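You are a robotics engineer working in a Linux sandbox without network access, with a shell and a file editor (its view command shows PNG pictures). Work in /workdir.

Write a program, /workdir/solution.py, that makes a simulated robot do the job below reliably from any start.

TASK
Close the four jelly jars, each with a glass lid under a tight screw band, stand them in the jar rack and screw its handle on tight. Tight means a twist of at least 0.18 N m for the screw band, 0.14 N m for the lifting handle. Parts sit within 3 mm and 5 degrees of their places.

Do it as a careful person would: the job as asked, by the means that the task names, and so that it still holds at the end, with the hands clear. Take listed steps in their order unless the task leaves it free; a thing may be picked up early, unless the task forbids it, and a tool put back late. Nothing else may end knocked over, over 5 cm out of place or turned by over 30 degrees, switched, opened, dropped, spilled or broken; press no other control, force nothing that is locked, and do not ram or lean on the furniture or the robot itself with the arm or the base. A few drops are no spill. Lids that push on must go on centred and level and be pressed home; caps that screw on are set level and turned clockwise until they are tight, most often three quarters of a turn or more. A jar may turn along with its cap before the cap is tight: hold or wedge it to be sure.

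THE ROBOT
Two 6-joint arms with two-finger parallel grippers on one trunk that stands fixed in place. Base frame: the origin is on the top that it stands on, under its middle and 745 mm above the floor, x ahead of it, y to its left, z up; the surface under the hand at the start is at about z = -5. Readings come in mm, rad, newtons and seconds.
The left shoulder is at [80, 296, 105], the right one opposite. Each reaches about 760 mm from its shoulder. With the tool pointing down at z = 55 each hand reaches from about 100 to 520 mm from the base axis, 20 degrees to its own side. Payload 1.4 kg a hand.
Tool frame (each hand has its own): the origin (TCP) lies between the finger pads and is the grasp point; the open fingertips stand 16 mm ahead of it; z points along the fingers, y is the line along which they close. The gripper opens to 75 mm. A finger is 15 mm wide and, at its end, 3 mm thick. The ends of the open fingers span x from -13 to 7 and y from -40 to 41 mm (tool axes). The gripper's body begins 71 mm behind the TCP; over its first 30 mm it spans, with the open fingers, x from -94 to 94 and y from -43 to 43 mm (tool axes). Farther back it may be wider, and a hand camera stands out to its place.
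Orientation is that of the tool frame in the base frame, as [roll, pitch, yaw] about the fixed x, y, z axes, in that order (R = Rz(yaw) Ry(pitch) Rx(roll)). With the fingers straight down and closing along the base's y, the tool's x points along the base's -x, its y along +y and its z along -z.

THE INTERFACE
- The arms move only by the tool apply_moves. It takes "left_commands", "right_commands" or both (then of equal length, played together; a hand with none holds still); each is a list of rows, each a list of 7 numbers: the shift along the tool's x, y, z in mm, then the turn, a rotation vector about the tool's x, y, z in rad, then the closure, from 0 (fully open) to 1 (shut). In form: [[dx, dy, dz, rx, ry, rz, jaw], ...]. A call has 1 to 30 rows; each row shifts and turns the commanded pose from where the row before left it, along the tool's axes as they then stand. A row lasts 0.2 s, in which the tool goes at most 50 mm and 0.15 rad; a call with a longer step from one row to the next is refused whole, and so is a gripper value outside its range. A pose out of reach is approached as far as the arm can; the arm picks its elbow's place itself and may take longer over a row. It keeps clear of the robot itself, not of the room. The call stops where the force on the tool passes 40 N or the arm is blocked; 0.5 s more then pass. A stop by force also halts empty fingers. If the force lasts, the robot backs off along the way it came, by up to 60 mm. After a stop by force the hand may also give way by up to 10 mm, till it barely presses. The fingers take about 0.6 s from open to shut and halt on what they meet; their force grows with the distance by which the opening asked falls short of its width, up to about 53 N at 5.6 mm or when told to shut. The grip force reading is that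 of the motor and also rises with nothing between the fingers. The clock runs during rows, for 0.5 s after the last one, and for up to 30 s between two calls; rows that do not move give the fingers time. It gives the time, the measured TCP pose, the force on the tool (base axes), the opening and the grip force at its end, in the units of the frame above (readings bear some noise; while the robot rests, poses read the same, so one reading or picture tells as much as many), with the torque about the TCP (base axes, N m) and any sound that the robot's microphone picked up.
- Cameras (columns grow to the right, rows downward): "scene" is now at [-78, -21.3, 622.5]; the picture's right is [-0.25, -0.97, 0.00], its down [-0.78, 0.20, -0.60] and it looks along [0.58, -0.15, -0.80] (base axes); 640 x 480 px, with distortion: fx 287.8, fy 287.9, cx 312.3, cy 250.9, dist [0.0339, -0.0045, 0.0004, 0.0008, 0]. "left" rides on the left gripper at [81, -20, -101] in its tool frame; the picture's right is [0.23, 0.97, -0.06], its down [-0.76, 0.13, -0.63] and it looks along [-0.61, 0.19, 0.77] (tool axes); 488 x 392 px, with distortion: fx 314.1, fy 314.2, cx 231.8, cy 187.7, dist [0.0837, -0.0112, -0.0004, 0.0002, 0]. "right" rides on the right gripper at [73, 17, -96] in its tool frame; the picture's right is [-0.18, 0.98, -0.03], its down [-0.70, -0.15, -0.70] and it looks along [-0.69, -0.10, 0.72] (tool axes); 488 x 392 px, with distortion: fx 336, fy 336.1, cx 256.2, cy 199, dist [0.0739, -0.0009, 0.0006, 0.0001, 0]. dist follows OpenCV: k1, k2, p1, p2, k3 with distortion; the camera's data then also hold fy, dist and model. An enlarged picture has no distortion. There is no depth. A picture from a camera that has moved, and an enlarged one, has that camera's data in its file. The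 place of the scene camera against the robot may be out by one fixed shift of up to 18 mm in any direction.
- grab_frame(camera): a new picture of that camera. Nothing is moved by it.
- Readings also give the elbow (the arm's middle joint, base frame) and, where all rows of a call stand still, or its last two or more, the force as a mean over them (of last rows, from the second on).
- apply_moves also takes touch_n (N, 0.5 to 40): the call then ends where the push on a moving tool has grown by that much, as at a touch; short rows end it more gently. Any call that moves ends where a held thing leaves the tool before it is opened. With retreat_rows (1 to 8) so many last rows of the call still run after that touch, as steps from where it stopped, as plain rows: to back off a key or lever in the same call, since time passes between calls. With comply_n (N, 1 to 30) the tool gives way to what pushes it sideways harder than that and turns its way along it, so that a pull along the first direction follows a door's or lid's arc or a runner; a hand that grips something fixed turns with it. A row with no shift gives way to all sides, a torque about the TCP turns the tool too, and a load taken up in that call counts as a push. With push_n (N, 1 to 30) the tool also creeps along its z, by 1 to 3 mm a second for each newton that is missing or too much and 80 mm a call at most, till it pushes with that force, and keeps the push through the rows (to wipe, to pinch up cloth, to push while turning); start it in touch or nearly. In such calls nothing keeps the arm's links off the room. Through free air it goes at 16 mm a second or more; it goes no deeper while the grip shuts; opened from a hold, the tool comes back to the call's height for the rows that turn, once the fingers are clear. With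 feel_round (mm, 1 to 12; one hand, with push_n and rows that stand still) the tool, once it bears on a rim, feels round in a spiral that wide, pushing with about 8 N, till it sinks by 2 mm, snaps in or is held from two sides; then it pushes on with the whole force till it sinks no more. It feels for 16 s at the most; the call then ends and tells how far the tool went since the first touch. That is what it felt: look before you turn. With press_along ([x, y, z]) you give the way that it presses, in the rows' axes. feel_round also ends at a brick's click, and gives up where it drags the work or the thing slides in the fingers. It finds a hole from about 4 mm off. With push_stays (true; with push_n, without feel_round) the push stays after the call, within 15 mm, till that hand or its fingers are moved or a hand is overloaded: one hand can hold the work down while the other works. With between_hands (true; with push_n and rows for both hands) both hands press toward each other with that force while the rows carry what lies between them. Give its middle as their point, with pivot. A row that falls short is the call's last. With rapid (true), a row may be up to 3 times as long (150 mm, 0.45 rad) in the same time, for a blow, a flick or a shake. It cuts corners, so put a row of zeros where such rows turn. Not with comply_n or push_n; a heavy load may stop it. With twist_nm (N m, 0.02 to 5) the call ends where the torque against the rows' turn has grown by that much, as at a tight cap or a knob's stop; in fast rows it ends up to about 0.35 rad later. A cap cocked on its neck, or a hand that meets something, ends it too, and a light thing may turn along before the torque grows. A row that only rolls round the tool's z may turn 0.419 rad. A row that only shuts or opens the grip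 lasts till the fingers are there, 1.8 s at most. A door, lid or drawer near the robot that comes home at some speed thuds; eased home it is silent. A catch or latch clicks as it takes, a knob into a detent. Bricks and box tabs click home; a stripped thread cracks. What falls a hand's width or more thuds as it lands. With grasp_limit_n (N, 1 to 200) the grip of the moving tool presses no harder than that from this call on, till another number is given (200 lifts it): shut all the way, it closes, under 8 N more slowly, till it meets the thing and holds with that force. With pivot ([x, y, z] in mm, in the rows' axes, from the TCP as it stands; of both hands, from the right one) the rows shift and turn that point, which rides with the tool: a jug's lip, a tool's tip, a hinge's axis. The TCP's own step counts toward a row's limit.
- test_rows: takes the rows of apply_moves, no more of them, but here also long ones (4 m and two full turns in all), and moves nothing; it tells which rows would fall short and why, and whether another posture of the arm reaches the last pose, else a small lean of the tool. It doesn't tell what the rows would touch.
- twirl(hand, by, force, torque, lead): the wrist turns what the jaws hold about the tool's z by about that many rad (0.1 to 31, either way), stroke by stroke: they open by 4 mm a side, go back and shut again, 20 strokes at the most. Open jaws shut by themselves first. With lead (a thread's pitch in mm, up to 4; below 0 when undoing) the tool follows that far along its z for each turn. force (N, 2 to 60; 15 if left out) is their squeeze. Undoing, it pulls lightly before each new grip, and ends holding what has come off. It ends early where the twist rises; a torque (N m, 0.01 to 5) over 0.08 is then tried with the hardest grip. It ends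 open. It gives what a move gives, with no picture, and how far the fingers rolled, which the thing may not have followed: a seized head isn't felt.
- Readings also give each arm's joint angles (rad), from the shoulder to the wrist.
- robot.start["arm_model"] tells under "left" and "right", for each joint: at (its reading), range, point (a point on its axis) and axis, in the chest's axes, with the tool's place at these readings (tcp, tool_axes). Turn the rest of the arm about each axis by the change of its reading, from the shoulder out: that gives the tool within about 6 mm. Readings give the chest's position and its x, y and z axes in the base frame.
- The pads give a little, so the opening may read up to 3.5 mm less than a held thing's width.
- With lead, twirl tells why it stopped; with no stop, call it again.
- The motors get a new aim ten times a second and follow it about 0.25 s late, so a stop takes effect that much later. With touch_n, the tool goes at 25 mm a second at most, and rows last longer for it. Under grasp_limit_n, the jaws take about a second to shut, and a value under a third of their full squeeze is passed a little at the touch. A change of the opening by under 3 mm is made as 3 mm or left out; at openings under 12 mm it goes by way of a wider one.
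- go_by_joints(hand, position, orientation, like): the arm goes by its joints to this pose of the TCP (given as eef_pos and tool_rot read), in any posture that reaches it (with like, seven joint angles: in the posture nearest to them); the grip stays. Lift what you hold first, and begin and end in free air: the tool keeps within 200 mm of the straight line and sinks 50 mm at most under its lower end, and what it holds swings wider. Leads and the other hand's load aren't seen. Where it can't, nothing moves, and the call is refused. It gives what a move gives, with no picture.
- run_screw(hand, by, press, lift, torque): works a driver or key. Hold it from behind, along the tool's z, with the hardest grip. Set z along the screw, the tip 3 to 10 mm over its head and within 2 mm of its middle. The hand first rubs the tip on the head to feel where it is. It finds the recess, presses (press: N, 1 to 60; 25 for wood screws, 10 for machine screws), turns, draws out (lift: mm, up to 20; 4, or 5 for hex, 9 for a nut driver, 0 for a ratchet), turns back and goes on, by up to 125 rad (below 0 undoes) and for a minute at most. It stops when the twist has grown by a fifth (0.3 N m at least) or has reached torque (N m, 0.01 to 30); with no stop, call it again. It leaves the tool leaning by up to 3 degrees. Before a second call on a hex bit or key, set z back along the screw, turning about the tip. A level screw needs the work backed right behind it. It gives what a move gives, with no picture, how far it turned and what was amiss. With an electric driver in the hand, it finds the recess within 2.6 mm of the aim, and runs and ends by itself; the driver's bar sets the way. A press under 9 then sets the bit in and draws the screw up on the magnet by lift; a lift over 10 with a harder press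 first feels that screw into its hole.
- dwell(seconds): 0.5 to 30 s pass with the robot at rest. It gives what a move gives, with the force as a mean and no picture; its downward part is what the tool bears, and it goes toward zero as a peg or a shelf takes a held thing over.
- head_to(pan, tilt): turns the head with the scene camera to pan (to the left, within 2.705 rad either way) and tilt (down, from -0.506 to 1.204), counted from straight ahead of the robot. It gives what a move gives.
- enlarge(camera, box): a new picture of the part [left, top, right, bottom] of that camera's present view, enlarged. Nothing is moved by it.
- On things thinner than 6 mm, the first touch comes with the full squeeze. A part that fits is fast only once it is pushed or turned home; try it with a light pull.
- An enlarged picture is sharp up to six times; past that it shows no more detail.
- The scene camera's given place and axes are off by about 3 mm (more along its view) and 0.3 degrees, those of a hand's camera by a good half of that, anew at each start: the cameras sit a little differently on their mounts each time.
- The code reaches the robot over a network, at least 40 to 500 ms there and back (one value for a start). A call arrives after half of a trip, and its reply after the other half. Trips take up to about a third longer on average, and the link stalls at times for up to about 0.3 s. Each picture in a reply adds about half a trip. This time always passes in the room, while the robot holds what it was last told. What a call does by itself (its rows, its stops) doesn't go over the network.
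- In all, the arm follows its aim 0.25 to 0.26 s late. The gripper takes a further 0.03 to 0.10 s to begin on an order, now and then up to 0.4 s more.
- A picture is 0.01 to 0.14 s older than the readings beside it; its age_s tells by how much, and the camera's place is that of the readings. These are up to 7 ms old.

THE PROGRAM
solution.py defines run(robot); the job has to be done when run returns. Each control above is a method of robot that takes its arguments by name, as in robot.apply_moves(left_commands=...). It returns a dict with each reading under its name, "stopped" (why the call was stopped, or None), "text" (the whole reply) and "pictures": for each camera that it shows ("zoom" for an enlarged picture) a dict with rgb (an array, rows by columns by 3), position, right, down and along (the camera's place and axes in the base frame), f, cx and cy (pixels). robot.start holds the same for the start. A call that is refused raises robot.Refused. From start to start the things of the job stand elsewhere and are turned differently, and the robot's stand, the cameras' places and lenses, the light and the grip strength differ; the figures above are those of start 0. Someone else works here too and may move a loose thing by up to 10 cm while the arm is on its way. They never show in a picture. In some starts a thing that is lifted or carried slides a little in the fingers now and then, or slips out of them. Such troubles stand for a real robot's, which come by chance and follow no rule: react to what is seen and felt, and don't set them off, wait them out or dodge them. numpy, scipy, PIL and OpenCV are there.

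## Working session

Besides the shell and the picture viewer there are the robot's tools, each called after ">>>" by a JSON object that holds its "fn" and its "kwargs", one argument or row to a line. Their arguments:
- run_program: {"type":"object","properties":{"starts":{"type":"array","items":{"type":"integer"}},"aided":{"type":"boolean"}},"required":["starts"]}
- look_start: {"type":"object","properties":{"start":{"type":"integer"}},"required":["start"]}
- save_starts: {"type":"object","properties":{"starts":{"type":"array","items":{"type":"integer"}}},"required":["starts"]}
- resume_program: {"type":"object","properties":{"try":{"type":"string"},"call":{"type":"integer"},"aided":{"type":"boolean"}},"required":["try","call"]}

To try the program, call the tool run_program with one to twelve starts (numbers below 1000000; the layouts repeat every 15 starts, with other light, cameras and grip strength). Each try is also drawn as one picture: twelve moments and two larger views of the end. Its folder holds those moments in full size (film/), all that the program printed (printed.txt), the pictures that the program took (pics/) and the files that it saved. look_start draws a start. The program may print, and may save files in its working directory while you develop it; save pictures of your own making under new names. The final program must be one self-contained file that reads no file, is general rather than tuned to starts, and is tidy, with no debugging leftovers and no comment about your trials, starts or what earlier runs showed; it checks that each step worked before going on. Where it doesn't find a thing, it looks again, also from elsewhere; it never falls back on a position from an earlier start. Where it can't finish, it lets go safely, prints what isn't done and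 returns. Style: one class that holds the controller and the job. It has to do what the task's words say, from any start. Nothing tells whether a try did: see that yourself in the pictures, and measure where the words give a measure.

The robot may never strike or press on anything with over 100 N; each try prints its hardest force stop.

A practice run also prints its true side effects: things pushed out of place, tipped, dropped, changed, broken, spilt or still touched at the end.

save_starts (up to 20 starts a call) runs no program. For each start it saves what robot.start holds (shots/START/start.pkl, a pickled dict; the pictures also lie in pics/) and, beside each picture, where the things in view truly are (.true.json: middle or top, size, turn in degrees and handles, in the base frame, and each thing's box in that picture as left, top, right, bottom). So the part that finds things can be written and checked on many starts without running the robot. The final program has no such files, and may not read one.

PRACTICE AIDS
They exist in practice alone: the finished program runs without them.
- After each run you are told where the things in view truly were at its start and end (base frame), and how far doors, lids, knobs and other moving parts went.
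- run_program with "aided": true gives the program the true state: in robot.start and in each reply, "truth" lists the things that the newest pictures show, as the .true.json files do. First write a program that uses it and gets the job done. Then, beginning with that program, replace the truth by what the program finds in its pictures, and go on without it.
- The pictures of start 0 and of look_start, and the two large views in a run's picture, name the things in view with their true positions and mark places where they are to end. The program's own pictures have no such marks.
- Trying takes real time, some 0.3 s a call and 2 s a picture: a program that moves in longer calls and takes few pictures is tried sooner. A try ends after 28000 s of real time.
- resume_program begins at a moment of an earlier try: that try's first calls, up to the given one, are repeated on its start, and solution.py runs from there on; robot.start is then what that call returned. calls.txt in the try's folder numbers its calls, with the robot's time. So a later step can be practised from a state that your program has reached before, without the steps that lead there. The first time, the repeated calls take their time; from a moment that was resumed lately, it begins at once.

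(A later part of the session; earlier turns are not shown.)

```bash
cd /workdir; ls dev tools runs; wc -l dev/*
```

```text
dev:
00_head.py
10_arm.py
20_plan.py
30_cam.py
40_find.py
45_fit.py
50_carry.py
60_job.py
debug.py
x_exp.py
x_probe.py
x_probe2.py
x_run.py
x_survey.py

runs:
002_start1
003_start1
004_start0
005_start12
005_start4
005_start7
006_start4
007_start4
008_start4
009_start4
010_start4
012_start4
013_start34
014_start34
014_start40
015_start30
015_start31
015_start32
015_start33
015_start35
015_start36
015_start37
015_start38
015_start39
015_start41
015_start42
015_start43
016_start44
016_start46
016_start51
017_start46
017_start51
018_start35
018_start37
018_start46
019_start4
020_start44
021_start35
021_start37
021_start46

tools:
ana.py
base.py
base2.py
build.sh
closeups.py
clut.py
dims.py
ed.py
fence.py
fits.py
kin.py
lat.py
mock.py
mockall.sh
mont.py
mv.py
off.py
probe.py
probe2.py
probe3.py
probe4.py
probe5.py
probe6.py
probe7.py
probe8.py
stock.py
t1.py
t2.py
t3.py
t4.py
t5.py
  192 dev/00_head.py
  124 dev/10_arm.py
  144 dev/20_plan.py
  205 dev/30_cam.py
  272 dev/40_find.py
  105 dev/45_fit.py
  186 dev/50_carry.py
  272 dev/60_job.py
   86 dev/debug.py
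   16 dev/x_exp.py
   35 dev/x_probe.py
   17 dev/x_probe2.py
    5 dev/x_run.py
    3 dev/x_survey.py
 1662 total
```

```bash
cd /workdir; for s in 46 37 35; do echo "=== $s"; awk '/cal right/{p=1} p' runs/021_start$s/log.txt | grep -v '^  ' | cut -c1-220; done
```

```text
=== 46
[64 125] cal right [-0.   0.3  0.4 -4.   0.3  2.4] [-23.2  -3.4   4. ] [-0.2 -0.6  0. ] [-0.7 -0.9 -1.1] [2.2 1.9 2.5 1.4 1.6 2.3 2.1]
[68 130]  gaze (array([ 381.1, -106. ,    4.2]), array([ 0.1, -0.1, 18.8]))
[68 130] STEP
[68 130] plan work/stand_up/relocate ('left', 'handle', array([302.,  65.,  17.]), array([ 229., -124.,   14.]), 'tilt', 99, 'cost', 39.9) 0.5s
[70 139]  fit locate [330.4  87.1   9.4] d [-2.6  0.4 -4.2] [-0.   0.   0.3] 0.97 handle[328, 82, 6]y129t99
[77 149]  grasp left F[ 1.2 -0.9  0.9] T[0.0, 0.12, 0.0] w59.2
[81 159]  fit set_down [ 199.4 -141.3   39.8] d [ 0.3 -0.3 -0.5] [-0.   0.5  0.2] 0.94 handle[220, -132, 28]y-60t99
[83 164]  press {} [ 229.4 -124.    25.4] -> [ 228.8 -125.1   13.3] F[ 0.9 -0.7  4.1] T[0.14, 0.0, -0.02] w59.2 None
[85 167] STEP
[85 167] plan work/stand_up/relocate ('right', 'handle', array([ 229., -125.,   13.]), array([ 350., -440.,    3.]), 'tilt', 63, 'cost', 12.4) 2.4s
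[88 179]  fit locate [ 203.6 -139.7    8.9] d [ 3.9 -0.1 -1.2] [-0.   0.1  0. ] 0.90 handle[222, -132, 6]y-60t99
[91 182] !! ["right hand out of reach, approached as far as the arm can: row 2 (row 2: the arm would meet the robot's body; short by 5.0 mm and 0.0 rad)"]
[91 182] SETBACK the right arm was held up (too near the robot) ['next_step', 'stand_up', 'relocate', 'pick', 'take_hold', 'settle', 'straight', 'follow', 'play', 'send', 'send']
[97 190]  gaze (array([ 381.1, -106. ,    4.2]), array([ 0.1, -0.1, 18.8]))
[103 196] STEP
[103 196] plan work/stand_up/relocate ('right', 'handle', array([ 232., -123.,   12.]), array([ 350., -440.,    3.]), 'tilt', 63, 'cost', 15.2) 2.3s
[105 203]  fit locate [ 203.  -139.6    9. ] d [-0.5  0.4  0.1] [ 0.   0.1 -0.1] 0.86 handle[222, -132, 6]y-60t99
[108 207] !! ["right hand out of reach, approached as far as the arm can: row 2 (row 2: the arm would meet the robot's body; short by 8.0 mm and 0.0 rad)"]
[108 207] SETBACK the right arm was held up (too near the robot) ['next_step', 'stand_up', 'relocate', 'pick', 'take_hold', 'settle', 'straight', 'follow', 'play', 'send', 'send']
[114 214]  gaze (array([ 381.2, -106. ,    4.1]), array([ 0.1, -0.1, 18.8]))
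[120 221] STEP
[120 221] plan work/stand_up/relocate ('right', 'handle', array([ 232., -123.,   12.]), array([ 350., -440.,    3.]), 'tilt', 63, 'cost', 17.5) 2.4s
[122 228]  fit locate [ 203.3 -140.     8.8] d [ 0.1 -0.5 -0.1] [-0.   0.  -0.1] 0.85 handle[222, -132, 6]y-60t99
[125 232] !! ["right hand out of reach, approached as far as the arm can: row 2 (row 2: the arm would meet the robot's body; short by 8.0 mm and 0.0 rad)"]
[125 232] SETBACK the right arm was held up (too near the robot) ['next_step', 'stand_up', 'relocate', 'pick', 'take_hold', 'settle', 'straight', 'follow', 'play', 'send', 'send']
[131 239]  gaze (array([ 381.2, -106.1,    4. ]), array([ 0.1, -0.1, 18.8]))
[137 246] STEP
[137 246] plan work/stand_up/relocate ('right', 'handle', array([ 232., -124.,   12.]), array([ 350., -440.,    3.]), 'tilt', 63, 'cost', 21.1) 2.3s
[139 253]  fit locate [ 203.1 -140.     9. ] d [-0.1  0.1  0.2] [-0.1  0.   0.2] 0.90 handle[222, -132, 6]y-60t99
[142 257] !! ["right hand out of reach, approached as far as the arm can: row 2 (row 2: the arm would meet the robot's body; short by 8.0 mm and 0.0 rad)"]
[142 257] SETBACK the right arm was held up (too near the robot) ['next_step', 'stand_up', 'relocate', 'pick', 'take_hold', 'settle', 'straight', 'follow', 'play', 'send', 'send']
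[142 257] Traceback (most recent call last):
RuntimeError: the right arm was held up (too near the robot)

During handling of the above exception, another exception occurred:

Traceback (most recent call last):
KeyError: 'enough'

=== 37
[69 133] cal right [ 0.1  0.9  0.1 -3.5 -0.4  0.2] [-23.6  -2.3   5.9] [-0.5 -1.1  0. ] [ 1.7  0.5 -0.6] [1.4 1.5 2.4 1.3 1.5 3.8 0.8]
[73 139]  gaze (array([340.7, 221.3,   4. ]), array([0.1, 0. , 4.6]))
[76 142]  fit identify [ 208.5 -446.4   41.8] d [ 5.2 -6.4  0.8] [ 0.  -0.1  0. ] 0.14 
[83 154]  fit identify [-22.1 488.7  39.3] d [ 4.6 -1.3 -1.7] [-0. -0.  0.] 0.09 
[86 158]  fit identify [-24.4 671.8  40. ] d [-4.4 -8.2 -1. ] [-0.2  0.1  0. ] 0.12 
[89 161]  fit identify [ -6.9 794.6  39.5] d [ 6.4 11.2 -1.5] [ 0.2 -0.   0. ] 0.11 
[90 161]  fit identify [ -0.5 744.4  39.6] d [ 9.5 -2.2 -1.4] [-0.1 -0.   0. ] 0.09 
[93 165]  fit identify [171.3 951.9  40.3] d [ 4.6 -1.5 -0.7] [-0.  -0.1  0. ] 0.15 
[96 169]  fit identify [540.2 524.9  46.8] d [ 0.2 -1.7  5.8] [ 0.9 -1.   0. ] 0.75 jar[552, 522, 36]y-138t0
[96 169] stock True jar[540.2 524.9  46.8]
[96 169] STEP
[96 169] plan work/stand_up/relocate ('left', 'handle', array([294., 437.,  16.]), array([336., 519.,  14.]), 'tilt', 99, 'cost', 20.7) 1.2s
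[98 178]  fit locate [261.6 444.9  11. ] d [ 0.4  5.  -2.1] [ 0.   0.1 -0.2] 0.92 handle[284, 442, 5]y-95t99
[105 188]  grasp left F[ 0.4 -0.3  0. ] T[-0.02, 0.02, 0.02] w59.1
[108 194]  fit set_down [320.4 490.7  35. ] d [-0.7  0.2  1.1] [ 0.   0.1 -0.1] 0.94 handle[337, 497, 22]y-30t99
[110 199]  press {} [336.1 519.   22.4] -> [337.2 518.9  13.7] F[1.2 0.7 6.8] T[0.17, -0.01, -0.06] w59.1 None
[112 202] STEP
[112 202] plan work/stand_up/relocate ('left', 'handle', array([337., 519.,  14.]), array([320., 490.,   1.]), 'tilt', 55, 'cost', 3.6) 1.0s
[114 206]  fit locate [321.4 488.6  10.9] d [-1.1 -1.5  0.4] [ 0.2 -0.2  0.1] 0.90 handle[337, 498, 5]y-30t99
[121 217]  grasp left F[-1.7  0.   0.1] T[0.01, -0.01, -0.02] w59.1
[124 225]  fit set_down [317.6 491.6  59.8] d [-0.3  0.5  0.8] [-0.3  4.6 -0.3] 0.83 handle[333, 486, 35]y60t8
[126 230]  press {} [319.4 491.7  10.9] -> [325.6 491.1   0.9] F[-1.6  0.2  6.2] T[-0.03, 0.04, -0.03] w59.1 None
[128 233] STEP
[128 233] plan work/mount_handle ('left', 'handle', array([326., 491.,   1.]), array([341., 221., 125.]), 'tilt', 10, 'cost', 0.4) 0.2s
[130 238]  fit locate [323.6 490.1  22.3] d [1.3 1.9 0.5] [ 0.4 -0.   0.4] 0.74 handle[334, 489, 16]y60t0
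[137 249]  grasp left F[-0.5 -0.1 -0.7] T[-0.05, -0.02, 0.02] w16.7
[140 256]  fit mount_handle [335.9 221.  130. ] d [-4.7  0.2 -1. ] [0.1 0.  0. ] 0.62 rack[350, 220, 60]y-85t0 handle[371, 199, 166]y-11t1
[141 256]  fit mount_handle [358.2 201.3 191.7] d [ 0.2 -0.  -0.2] [-0.8  1.  -0.4] 0.65 rack[350, 220, 60]y-85t0 handle[371, 199, 166]y-11t1
[147 267]  press {} [336.  221.2 136.8] -> [336.  220.7 130.2] F[ 0.3 -0.8  7.2] T[0.05, 0.04, 0.02] w16.7 None
[148 284]  press {'feel_round': 4} [336.  220.7 130.2] -> [336.3 220.8 130. ] F[-3.3  0.5  5.6] T[0.03, 0.04, 0.06] w16.7 None
[149 285] SETBACK a handle doesn't go down into its place ['next_step', 'mount_handle', 'seat']
[152 291]  fit set_down [318.7 490.8  61.8] d [ 0.1 -0.1 -0.2] [-0.3  0.4  0.2] 0.68 handle[332, 490, 34]y29t2
[154 297]  press {} [319.3 492.1  10.7] -> [321.2 492.3   1.7] F[2.8 2.7 7. ] T[-0.04, 0.16, 0.03] w16.7 None
[161 306]  gaze (array([340.7, 221.2,   3.9]), array([0.1, 0. , 4.6]))
[167 313] STEP
[167 313] plan work/mount_handle ('left', 'handle', array([321., 492.,   2.]), array([341., 221., 125.]), 'tilt', 10, 'cost', 2.4) 0.1s
[169 317]  fit locate [322.7 492.7  22.4] d [-0.4 -1.5 -0.3] [ 0.1 -0.4 -0.3] 0.70 handle[334, 491, 16]y29t0
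[176 328]  grasp left F[-0.4 -1.2  0.2] T[0.01, 0.04, 0.01] w16.7
[179 334]  fit mount_handle [336.1 221.3 130. ] d [-4.5  0.4 -1. ] [ 0.2 -0.   0. ] 0.51 rack[350, 220, 60]y-85t0 handle[371, 200, 168]y-11t1
[180 334]  fit mount_handle [359.  202.3 194. ] d [-0.5 -0.2  0.1] [-1.   1.1 -0.2] 0.65 rack[350, 220, 60]y-85t0 handle[371, 200, 168]y-11t1
[185 345]  press {} [336.3 221.1 136.9] -> [336.6 220.5 129.9] F[-1.5  0.3  4.8] T[0.06, 0.07, -0.03] w16.7 None
[186 362]  press {'feel_round': 4} [336.6 220.5 129.9] -> [336.5 220.4 129.6] F[-2.6  1.2  4.7] T[0.01, 0.02, 0.02] w16.7 None
[187 364] SETBACK a handle doesn't go down into its place ['next_step', 'mount_handle', 'seat']
[190 369]  fit set_down [314.  490.2  63.4] d [ 0.2 -0.1 -0.5] [-0.4  0.5 -0.1] 0.74 handle[328, 490, 35]y30t1
[192 375]  press {} [316.5 491.5  10.3] -> [317.8 491.6   1.5] F[-1.7 -1.   6.4] T[-0.03, 0.16, 0.0] w16.7 None
[199 384]  gaze (array([340.6, 221.3,   4. ]), array([0.1, 0. , 4.6]))
[205 391] STEP
[205 391] plan work/mount_handle ('left', 'handle', array([318., 492.,   2.]), array([341., 221., 125.]), 'tilt', 15, 'cost', 4.2) 0.1s
[207 395]  fit locate [318.8 491.7  22.8] d [-0.4 -1.   0.3] [ 0.2 -0.6 -0.3] 0.73 handle[331, 490, 16]y30t0
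[214 406]  grasp left F[1.4 0.8 2.1] T[0.03, 0.01, 0.02] w16.5
[217 411]  fit mount_handle [334.4 221.9 130. ] d [-6.1  1.2 -1. ] [-0.1  0.   0. ] 0.53 rack[350, 220, 60]y-85t0 handle[351, 219, 185]y-11t0
[218 411]  fit mount_handle [338.5 220.7 211.5] d [-0.7  0.   1.4] [ 0.1 -0.8  0.1] 0.68 rack[350, 220, 60]y-85t0 handle[351, 219, 185]y-11t0
[223 422]  press {} [334.5 221.9 136.9] -> [335.  221.2 129.4] F[1.1 0.3 6.8] T[0.07, 0.05, 0.02] w16.5 None
[224 438]  press {'feel_round': 4} [335.  221.2 129.4] -> [335.4 221.8 129. ] F[-2.   0.5  5.2] T[0.04, 0.03, -0.03] w16.5 None
[225 440] SETBACK a handle doesn't go down into its place ['next_step', 'mount_handle', 'seat']
[228 446]  fit set_down [315.8 488.3  62.4] d [-0.3  0.1  0.4] [ 0.1  0.1 -0.2] 0.72 handle[329, 487, 33]y30t1
[230 451]  press {} [317.  489.7   8.8] -> [318.2 490.3  -0.3] F[0.2 0.7 6. ] T[0.01, 0.01, 0.02] w16.5 None
[237 460]  gaze (array([340.6, 221.3,   4. ]), array([0.1, 0. , 4.6]))
[243 468] STEP
[243 468] plan work/mount_handle ('left', 'handle', array([318., 490.,  -0.]), array([341., 221., 125.]), 'tilt', 10, 'cost', 3.8) 0.1s
[245 472]  fit locate [317.7 489.7  22.1] d [-0.3  0.8  1.4] [ 0.2 -0.4 -0.2] 0.71 handle[329, 488, 16]y30t0
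[252 484]  grasp left F[ 0.1  0.5 -0.1] T[0.0, 0.03, -0.01] w17.0
[255 490]  fit mount_handle [336.  219.9 129.5] d [-4.6 -0.9 -1.5] [ 0.1 -0.   0. ] 0.54 rack[350, 220, 60]y-85t0 handle[372, 199, 166]y-10t1
[256 490]  fit mount_handle [359.1 200.2 191.8] d [-0.3  0.  -0.3] [-0.4  0.8 -0.8] 0.61 rack[350, 220, 60]y-85t0 handle[372, 199, 166]y-10t1
[262 501]  press {} [335.8 220.  136.1] -> [336.7 218.6 129.7] F[-2.   0.5  4.6] T[0.05, 0.05, -0.03] w17.0 None
[263 518]  press {'feel_round': 4} [336.7 218.6 129.7] -> [336.7 219.7 129.7] F[ 0.2 -0.5  8. ] T[0.07, 0.02, 0.01] w17.0 None
[264 520] SETBACK a handle doesn't go down into its place ['next_step', 'mount_handle', 'seat']
[264 520] Traceback (most recent call last):
RuntimeError: a handle doesn't go down into its place

During handling of the above exception, another exception occurred:

Traceback (most recent call last):
KeyError: 'enough'

=== 35
[68 148] cal right [ 0.2  0.2 -0.7 -1.8  1.1  1. ] [-20.1  -9.6  -6.3] [-0.1 -0.7  0. ] [-0.7 -0.3 -2.7] [1.8 2.2 1.6 3.1 2.6 0.9 2.9]
[72 155]  gaze (array([ 298.4, -227.4,    4.1]), array([ -0. ,  -0. , -18.9]))
[96 221]  fit identify [ 104.8 -442.9   11.9] d [-1.9  0.5  1.4] [-0.3  0.4  0. ] 0.99 band[118, -432, 9]y-27t0
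[96 221] stock True band[ 104.8 -442.9   11.9]
[96 221] STEP
[96 221] plan work/stand_up/relocate ('right', 'handle', array([ 454., -127.,   14.]), array([ 170., -590.,    3.]), 'tilt', 63, 'cost', 16.6) 0.9s
[98 229]  fit locate [ 424.  -129.9   10.3] d [ 3.   2.1 -0.7] [-0.1 -0.2 -0.2] 0.92 handle[444, -119, 10]y-81t99
[105 239]  grasp right F[0.2 0.4 0.6] T[-0.06, 0.03, 0.0] w59.2
[108 248]  fit set_down [ 168.6 -592.7   56.1] d [0.3 0.4 1.7] [-0.4 -0.9  0.2] 0.83 handle[176, -582, 38]y-60t16
[110 254]  press {} [ 172.4 -590.9    9.8] -> [ 167.4 -593.2    1.2] F[2.7 2.4 6.1] T[0.05, -0.03, 0.0] w59.2 None
[112 257] STEP
[112 257] plan work/mount_handle ('right', 'handle', array([ 167., -593.,    1.]), array([ 298., -227.,  125.]), 'tilt', 20, 'cost', 1.2) 0.1s
[114 262]  fit locate [ 166.1 -592.1   22.8] d [-0.5  1.6  0.6] [-0.2  0.4 -0.9] 0.79 handle[177, -581, 20]y-60t0
[120 272]  grasp right F[-0.7  0.4 -0.1] T[0.02, 0.01, 0.0] w16.7
[123 278]  fit mount_handle [ 296.4 -227.1  128.9] d [-1.9 -0.4 -2.1] [ 0.  -0.1  0. ] 0.82 rack[308, -217, 64]y-109t0 handle[312, -215, 188]y11t1
[124 278]  fit mount_handle [ 296.9 -226.   207.9] d [-0.4  0.6  1.4] [-0.1 -0.6  0.2] 0.76 rack[308, -217, 64]y-109t0 handle[312, -215, 188]y11t1
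[130 290]  press {} [ 296.3 -227.1  136.7] -> [ 296.  -227.1  123.1] F[0.7 0.4 7.7] T[-0.02, 0.09, -0.01] w16.7 None
[132 293] STEP
[134 296]  fit locate [ 295.8 -227.8  145.2] d [-0.7  0.4  1.1] [-0.1 -0.1  0.1] 0.69 rack[307, -217, 64]y-109t0 handle[307, -217, 145]y11t0
[142 310]  grasp right F[-1.7 -0.2 -1.7] T[-0.02, -0.05, -0.04] w75.0
[142 310] SETBACK the right hand missed a handle ['next_step', 'screw_handle', 'take_hold', 'grasp', 'grasp']
[148 318]  gaze (array([ 298. , -226.8,    4. ]), array([ -0. ,  -0. , -18.9]))
[154 325] STEP
[156 329]  fit locate [ 295.2 -227.1  145.5] d [0.8 0.4 0.3] [-0.  -0.1  0.5] 0.68 rack[307, -216, 64]y-109t0 handle[307, -216, 145]y11t0
[164 343]  grasp right F[0.1 0.5 0.9] T[-0.04, -0.01, 0.02] w74.5
[164 343] SETBACK the right hand missed a handle ['next_step', 'screw_handle', 'take_hold', 'grasp', 'grasp']
[170 351]  gaze (array([ 298. , -226.3,    4. ]), array([ -0.,  -0., -19.]))
[176 359] STEP
[178 363]  fit locate [ 295.2 -226.4  145.4] d [ 0.7 -0.2 -0.1] [-0.   0.   0.2] 0.69 rack[307, -216, 64]y-109t0 handle[307, -216, 145]y12t0
[186 376]  grasp right F[-1.9  0.6 -0.5] T[-0.06, 0.05, -0.02] w75.0
[186 376] SETBACK the right hand missed a handle ['next_step', 'screw_handle', 'take_hold', 'grasp', 'grasp']
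[192 385]  gaze (array([ 298. , -225.6,    4.1]), array([ -0.,  -0., -19.]))
[198 392] STEP
[200 396]  fit locate [ 294.9 -225.1  145.3] d [ 1.3  0.  -0.1] [-0.  -0.1  0.7] 0.68 rack[307, -215, 64]y-109t0 handle[307, -215, 145]y12t0
[208 410]  grasp right F[ 0.1 -0.3  0.5] T[-0.06, -0.03, 0.02] w74.6
[208 410] SETBACK the right hand missed a handle ['next_step', 'screw_handle', 'take_hold', 'grasp', 'grasp']
[208 410] Traceback (most recent call last):
RuntimeError: the right hand missed a handle

During handling of the above exception, another exception occurred:

Traceback (most recent call last):
KeyError: 'enough'
```

```bash
cd /workdir; cat dev/00_head.py dev/10_arm.py
```

```text
"""Close four jelly jars, stand them in the jar rack and screw the rack's handle on.

Lengths are in mm and angles in rad.  Poses are 4 x 4 matrices, often stacked.  The world
frame has the axes of the robot's base and z = 0 on the table.
"""
import itertools
from types import SimpleNamespace

import cv2
import numpy as np
from numpy.linalg import inv, norm
from scipy.optimize import least_squares
from scipy.spatial import cKDTree
from scipy.spatial.transform import Rotation

X, Y, Z = 0, 1, 2
DEG = np.pi / 180

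# The robot.
SIDES = {"left": -1, "right": 1}
JOINT_MIN = np.array([-2.583, -1.536, 0.6, -1.536, 0.25, -2.059])
JOINT_MAX = np.array([3.019, 2.059, 2.9, 1.536, 2.9, 2.059])
PARKED = np.array([0.0, -0.55, 1.52, 0.55, np.pi / 2, 0.0])
DOWN = np.diag([-1.0, 1.0, -1.0, 1.0])
FULL_OPENING = 75.0

# The rack.
PLATE_RADIUS, PLATE_TOP = 110.0, 4.0
HOLE_PITCH = 13.2
RING_OFFSET, RING_HEIGHT = 49.5, 23.5
POST_TOP = 131.0

# Radius and height of each kind of thing.
SIZES = {"jar": (28.0, 82.0), "lid": (21.5, 15.0), "band": (26.0, 21.0), "handle": (31.0, 42.0),
         "rack": (PLATE_RADIUS, PLATE_TOP + RING_HEIGHT)}
FINGER_SECTIONS = [((-2, 8), (-0.5, 4), 17), ((-70, 11), (-0.5, 27), -60)]
OPEN, LIDDED, BANDED, THREADED, TIGHT, RACKED = range(6)
COVERS = ("lid", "band")
JAR_HEIGHTS = (82.0, 91.0, 100.0, 97.5, 94.0, 94.0)
BAR_HEIGHT = 33.4
HEAD_PANS = (0.0, -0.65, 0.65)
COUNTS = {"jar": 4, "lid": 4, "band": 4, "handle": 1}
CLUTTER_HEIGHT = 270.0
GRIPS = {"jar": (48, 0), "lid": (10, 10), "band": (11, 8), "handle": (BAR_HEIGHT, 9)}
WIDTHS = {"jar": (54.5, 50.4), "lid": (41.2,), "band": (50.4,), "handle": (59, 16)}
SEATS = {"lid": (76.0, 6.0), "band": (79.0, 12.0), "handle": (125.0, 6.0)}
CARRY_TILTS = np.arange(-10, 51, 5) * DEG
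GOOD_FIT = 0.55
MOST_STEPS, MOST_SETBACKS = 70, 6
LIFT = 18.0
SQUEEZE = 40
ROLL = 1.9
BAND_PITCH, HANDLE_PITCH = 3.6, 2.0
BAND_TWIST, HANDLE_TWIST = 0.25, 0.21
HOLD_HEIGHT = 27.0
CELL = 10.0
CELLS = np.moveaxis(np.mgrid[-100:1000:CELL, -1100:1100:CELL, 0:1][..., 0], 0, -1)


def shift(x=0.0, y=0.0, z=0.0):
    """Translations; the arguments broadcast."""
    x, y, z = np.broadcast_arrays(x, y, z)
    pose = np.tile(np.eye(4), x.shape + (1, 1))
    pose[..., X, 3], pose[..., Y, 3], pose[..., Z, 3] = x, y, z
    return pose


def shift_to(points):
    return shift(*np.moveaxis(np.asarray(points, float), -1, 0))


def turn(axis, angle):
    """Rotations about a coordinate axis."""
    pose = np.tile(np.eye(4), np.shape(angle) + (1, 1))
    a, b = (axis + 1) % 3, (axis + 2) % 3
    pose[..., a, a] = pose[..., b, b] = np.cos(angle)
    pose[..., b, a], pose[..., a, b] = np.sin(angle), -np.sin(angle)
    return pose


def pose_of(rotation, position):
    pose = shift_to(position)
    pose[..., :3, :3] = rotation.as_matrix()
    return pose


def small_move(change):
    """The pose for a shift and a rotation vector."""
    return pose_of(Rotation.from_rotvec(change[..., 3:]), change[..., :3])


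def rotation_vector(pose):
    return Rotation.from_matrix(pose[..., :3, :3]).as_rotvec()


def origin(pose):
    return pose[..., :3, 3]


def moved(pose, points):
    """Points (n x 3) given in each of the poses, in the poses' parent frame."""
    return np.asarray(points, float) @ np.swapaxes(pose[..., :3, :3], -1, -2) + origin(pose)[..., None, :]


def round_angles(count):
    return np.arange(count) * 2 * np.pi / count


def circle(radius, height=0.0, count=48):
    angles = round_angles(count)
    return np.stack([radius * np.cos(angles), radius * np.sin(angles), np.full(count, height)], -1)


def apart(first, second):
    """Distances between points as seen from above."""
    return norm(np.asarray(first)[..., :2] - np.asarray(second)[..., :2], axis=-1)


def levelled(pose, height):
    """The upright pose at that height with the place and heading of a pose."""
    return shift(*origin(pose)[:2], height) @ turn(Z, np.arctan2(-pose[X, Y], pose[Y, Y]))


def rims(*sizes):
    """Points on circles round the z axis, each given by radius and height."""
    return np.vstack([circle(radius, height, 72) for radius, height in sizes])


HEADINGS = turn(Z, round_angles(24))
BALL = np.concatenate([np.roll(circle(1.0, count=12), k, axis=1) for k in range(3)])

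# The ways each kind of thing may rest on the table, the usual one first.
RESTS = {"jar": [shift(), shift(z=28) @ turn(Y, -90 * DEG) @ shift(z=-41)], "lid": [shift()], "band": [shift()],
         "handle": [shift(z=8.7) @ turn(Y, -99 * DEG) @ shift(z=-BAR_HEIGHT), shift()]}

# The colour by which each kind is first picked out, and the least share of it.
HUES = {"jar": ("red", 0.15), "lid": ("pale", 0.6), "band": ("gold", 0.15), "handle": ("red", 0.7)}

# For measuring: convex bodies whose outlines show as edges, each with the mix of log colours that falls
# across its outline (None: any change of colour).
REDNESS, GOLDNESS = (1.0, -1.0, 0.0), (0.8, 0.0, -0.8)
EDGES = {
    "jar": [(rims((24.3, 0.3), (27.55, 3.3), (27.55, 57), (20.3, 81)), None), (rims((17, 68)), REDNESS),
            (rims((17.8, 82)), None)],
    "lid": [(rims((21.15, 6.1), (21.15, 13), (19.7, 15)), None), (rims((21.15, 8.6), (21.15, 13), (19.7, 15)), None)],
    "band": [(rims((25.3, 0), (25.3, 18.2), (23.9, 21)), GOLDNESS), (rims((16.1, 21)), None)],
    "handle": [(moved(shift(z=BAR_HEIGHT) @ turn(X, np.pi / 2), rims((7, -29.4), (8.5, -26.5), (8.5, 26.5), (7, 29.4))), REDNESS),
               (rims((11.8, 1.2), (11.8, 14.3), (4.7, 24)), None)],
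    "ring": [(rims((29.3, RING_HEIGHT)), None), (rims((31.5, RING_HEIGHT)), None)],
    "stud": [(rims((4, 0), (4, -10)), None), (rims((4, 0)), None), (rims((6, -10), (6, -40)), None)],
}


class JarJob:
    """Controls both arms and the cameras, and does the job.  A step that fails raises RuntimeError."""

    def __init__(self, robot):
        self.robot = robot
        self.reading = robot.start
        self.random = np.random.default_rng(0)
        self.lenses = {name: self.lens(picture) for name, picture in robot.start["pictures"].items()}
        self.arms = [self.new_arm(name) for name in SIDES]
        self.scene_lift = 0.0
        self.table_colours = {}
        self.on_table = self.searchable = np.zeros(CELLS.shape[:2], bool)
        self.things = [self.new_thing(kind) for kind, count in COUNTS.items() for _ in range(count)]
        self.rack = None
        self.focus = self.things[0]
        self.clutter = np.zeros((0, 4))

    def new_arm(self, name):
        command = self.read_pose(name)
        foot, mount = shift(60.0, -300.0 * SIDES[name], 105.0), inv(command) @ self.lenses[name].given
        return SimpleNamespace(
            name=name, side=SIDES[name], command=command, opening=FULL_OPENING, width=FULL_OPENING,
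            offsets=np.zeros(6), given_foot=foot, foot=foot, given_mount=mount, mount=mount, calibrated=False,
            load=None, load_pose=None)

    @staticmethod
    def new_thing(kind):
        radius, height = SIZES[kind]
        return SimpleNamespace(kind=kind, radius=radius, height=height, pose=None, lost=True, stage=OPEN, failures=0)

    @staticmethod
    def set_stage(thing, stage):
        thing.stage = stage
        if thing.kind == "jar":
            thing.height = JAR_HEIGHTS[stage]

    def other(self, arm):
        return self.arms[arm is self.arms[0]]

    # ---------------------------------------------------------------- kinematics

    @staticmethod
    def base(arm):
        return origin(arm.foot)

    def links(self, arm, joints):
        """World poses of upper arm, forearm, wrist and tool at these joint angles."""
        q, side = np.moveaxis(joints, -1, 0), arm.side
        upper = arm.foot @ turn(Z, side * q[0]) @ shift(20) @ turn(Y, q[1])
        fore = upper @ shift(z=264) @ turn(Y, q[2])
        wrist = fore @ shift(-60, 0, 245) @ turn(Y, q[3]) @ shift(z=73.7)
        tool = wrist @ turn(X, side * (q[4] - np.pi / 2)) @ turn(Z, side * q[5]) @ shift(44, 0, 166.6)
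        return upper, fore, wrist, tool

    def angles(self, arm, poses):
        """Joint angles for world poses of the tool, without regard to their limits."""
        poses = inv(arm.foot) @ poses
        wrist = origin(poses @ shift(-44, 0, -166.6))
        heading = np.arctan2(wrist[..., Y], wrist[..., X])
        local = turn(Z, -heading) @ poses
        pitch = (np.arctan2(local[..., X, Z], local[..., Z, Z]) + 1) % (2 * np.pi) - 1
        lean = np.arcsin(np.clip(-local[..., Y, Z], -1, 1))
        roll = np.arctan2(local[..., Y, X], local[..., Y, Y])
        out = np.hypot(wrist[..., X], wrist[..., Y]) - 20 - 73.7 * np.sin(pitch)
        up = wrist[..., Z] - 73.7 * np.cos(pitch)
        upper, fore, crank = 264.0, np.hypot(60, 245), np.arctan2(60, 245)
        bend = np.arccos(np.clip((out ** 2 + up ** 2 - upper ** 2 - fore ** 2) / (2 * upper * fore), -1, 1))
        shoulder = np.arctan2(out, up) - np.arctan2(fore * np.sin(bend), upper + fore * np.cos(bend))
        return np.stack([arm.side * heading, shoulder, bend + crank, pitch - shoulder - bend - crank,
                         np.pi / 2 + arm.side * lean, arm.side * roll], -1)

    def solve(self, arm, poses):
        """True joint angles for world poses of the tool; NaN where they are out of reach."""
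        joints = self.angles(arm, poses)
        return np.where(self.joint_room(arm, joints)[..., None] > 0.015, joints, np.nan)

    @staticmethod
    def joint_room(arm, joints):
        motors = joints - arm.offsets
        return np.minimum(motors - JOINT_MIN, JOINT_MAX - motors).min(-1)

    def read_pose(self, name):
        rotation = Rotation.from_euler("xyz", self.reading[name + "_tool_rot"])
        return pose_of(rotation, self.reading[name + "_eef_pos"])

    def joints(self, arm, read_pose=None):
        """True joint angles, now or where the motors read that pose."""
        read_pose = self.read_pose(arm.name) if read_pose is None else read_pose
        return self.angles(arm, arm.foot @ inv(arm.given_foot) @ read_pose) + arm.offsets

    def tool(self, arm, read_pose=None):
        """True world pose of the tool, now or where the motors read that pose."""
        return self.links(arm, self.joints(arm, read_pose))[-1]

    # ---------------------------------------------------------------- moving

    def send(self, arm, steps, **options):
        """One call of apply_moves; returns whether a rising twist ended it."""
        rows = [[*map(float, step), float(1 - arm.opening / FULL_OPENING)] for step in steps]
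        self.reading = self.robot.apply_moves(**{arm.name + "_commands": rows}, **options)
        arm.width = self.reading[arm.name + "_grip_width"]
        stopped = self.reading["stopped"]
        if stopped and "torque grew" not in stopped or "would meet" in self.reading["text"]:
            raise RuntimeError(f"the {arm.name} arm was held up ({stopped or 'too near the robot'})")
        return bool(stopped)

    def play(self, arm, joints, **options):
        """Drive through rows of true joint angles; returns whether a rising twist ended it."""
        commands = arm.given_foot @ inv(arm.foot) @ self.links(arm, joints - arm.offsets)[-1]
        for first in range(0, len(commands), 30):
            part = commands[first:first + 30]
            steps = inv(np.concatenate([[arm.command], part[:-1]])) @ part
            arm.command = part[-1]
            if self.send(arm, np.hstack([origin(steps), rotation_vector(steps)]), **options):
                self.accept_pose(arm)
                return True
        return False

    def accept_pose(self, arm):
        """Count further moves from where the tool has got to."""
        arm.command = self.read_pose(arm.name)

    def timed(self, arm, path, speed):
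        """Rows along a finely sampled path of joint angles, eased at both ends; speed 1 is the limit."""
        poses = self.links(arm, path)[-1]
        steps = inv(poses[:-1]) @ poses[1:]
        effort = np.maximum(norm(origin(steps), axis=1) / 50, norm(rotation_vector(steps), axis=1) / 0.15)
        clock = np.concatenate([[0], np.cumsum(effort / speed + 1e-6)])
        ticks = np.linspace(0, clock[-1], int(clock[-1]) + 2)
        ticks = np.sort([*ticks[1:], 0.3 * ticks[1], ticks[-1] - 0.3 * ticks[1]])
        return np.stack([np.interp(ticks, clock, column) for column in path.T], -1)

    def follow(self, arm, legs, speed):
        self.play(arm, np.concatenate([self.timed(arm, leg, speed) for leg in legs]))

    def straight(self, arm, goal, speed=0.4):
        """Move the tool along a straight line."""
        poses = self.links(arm, np.linspace(self.joints(arm, arm.command), self.angles(arm, goal), 21))[-1]
        poses[:, :3, 3] = np.linspace(origin(poses[0]), origin(goal), 21)
        path = self.angles(arm, poses)
        if self.joint_room(arm, path).min() < -0.04 or np.abs(np.diff(path, axis=0)).max() > 0.4:
            raise RuntimeError(f"a straight move is out of the {arm.name} arm's reach")
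        self.follow(arm, [path], speed)

    def settle(self, arm, goal, within=0.4):
        """Move to a pose and take out what the soft joints fall short, unless the tool bears on something."""
        self.straight(arm, goal)
        for _ in range(3):
            error = inv(goal) @ self.tool(arm)
            there = norm(origin(error)) < within and norm(rotation_vector(error)) < 2 * within * DEG
            if there or norm(self.reading[arm.name + "_contact_force"]) > 8:
                break
            self.accept_pose(arm)
            self.straight(arm, goal)

    def set_fingers(self, arm, opening, force=200):
        arm.opening = min(opening, FULL_OPENING)
        self.send(arm, np.zeros((2, 6)), grasp_limit_n=force)

    def park(self, arm):
        if np.abs(self.joints(arm) - PARKED).max() > 0.2:
            self.travel(arm, PARKED)
```

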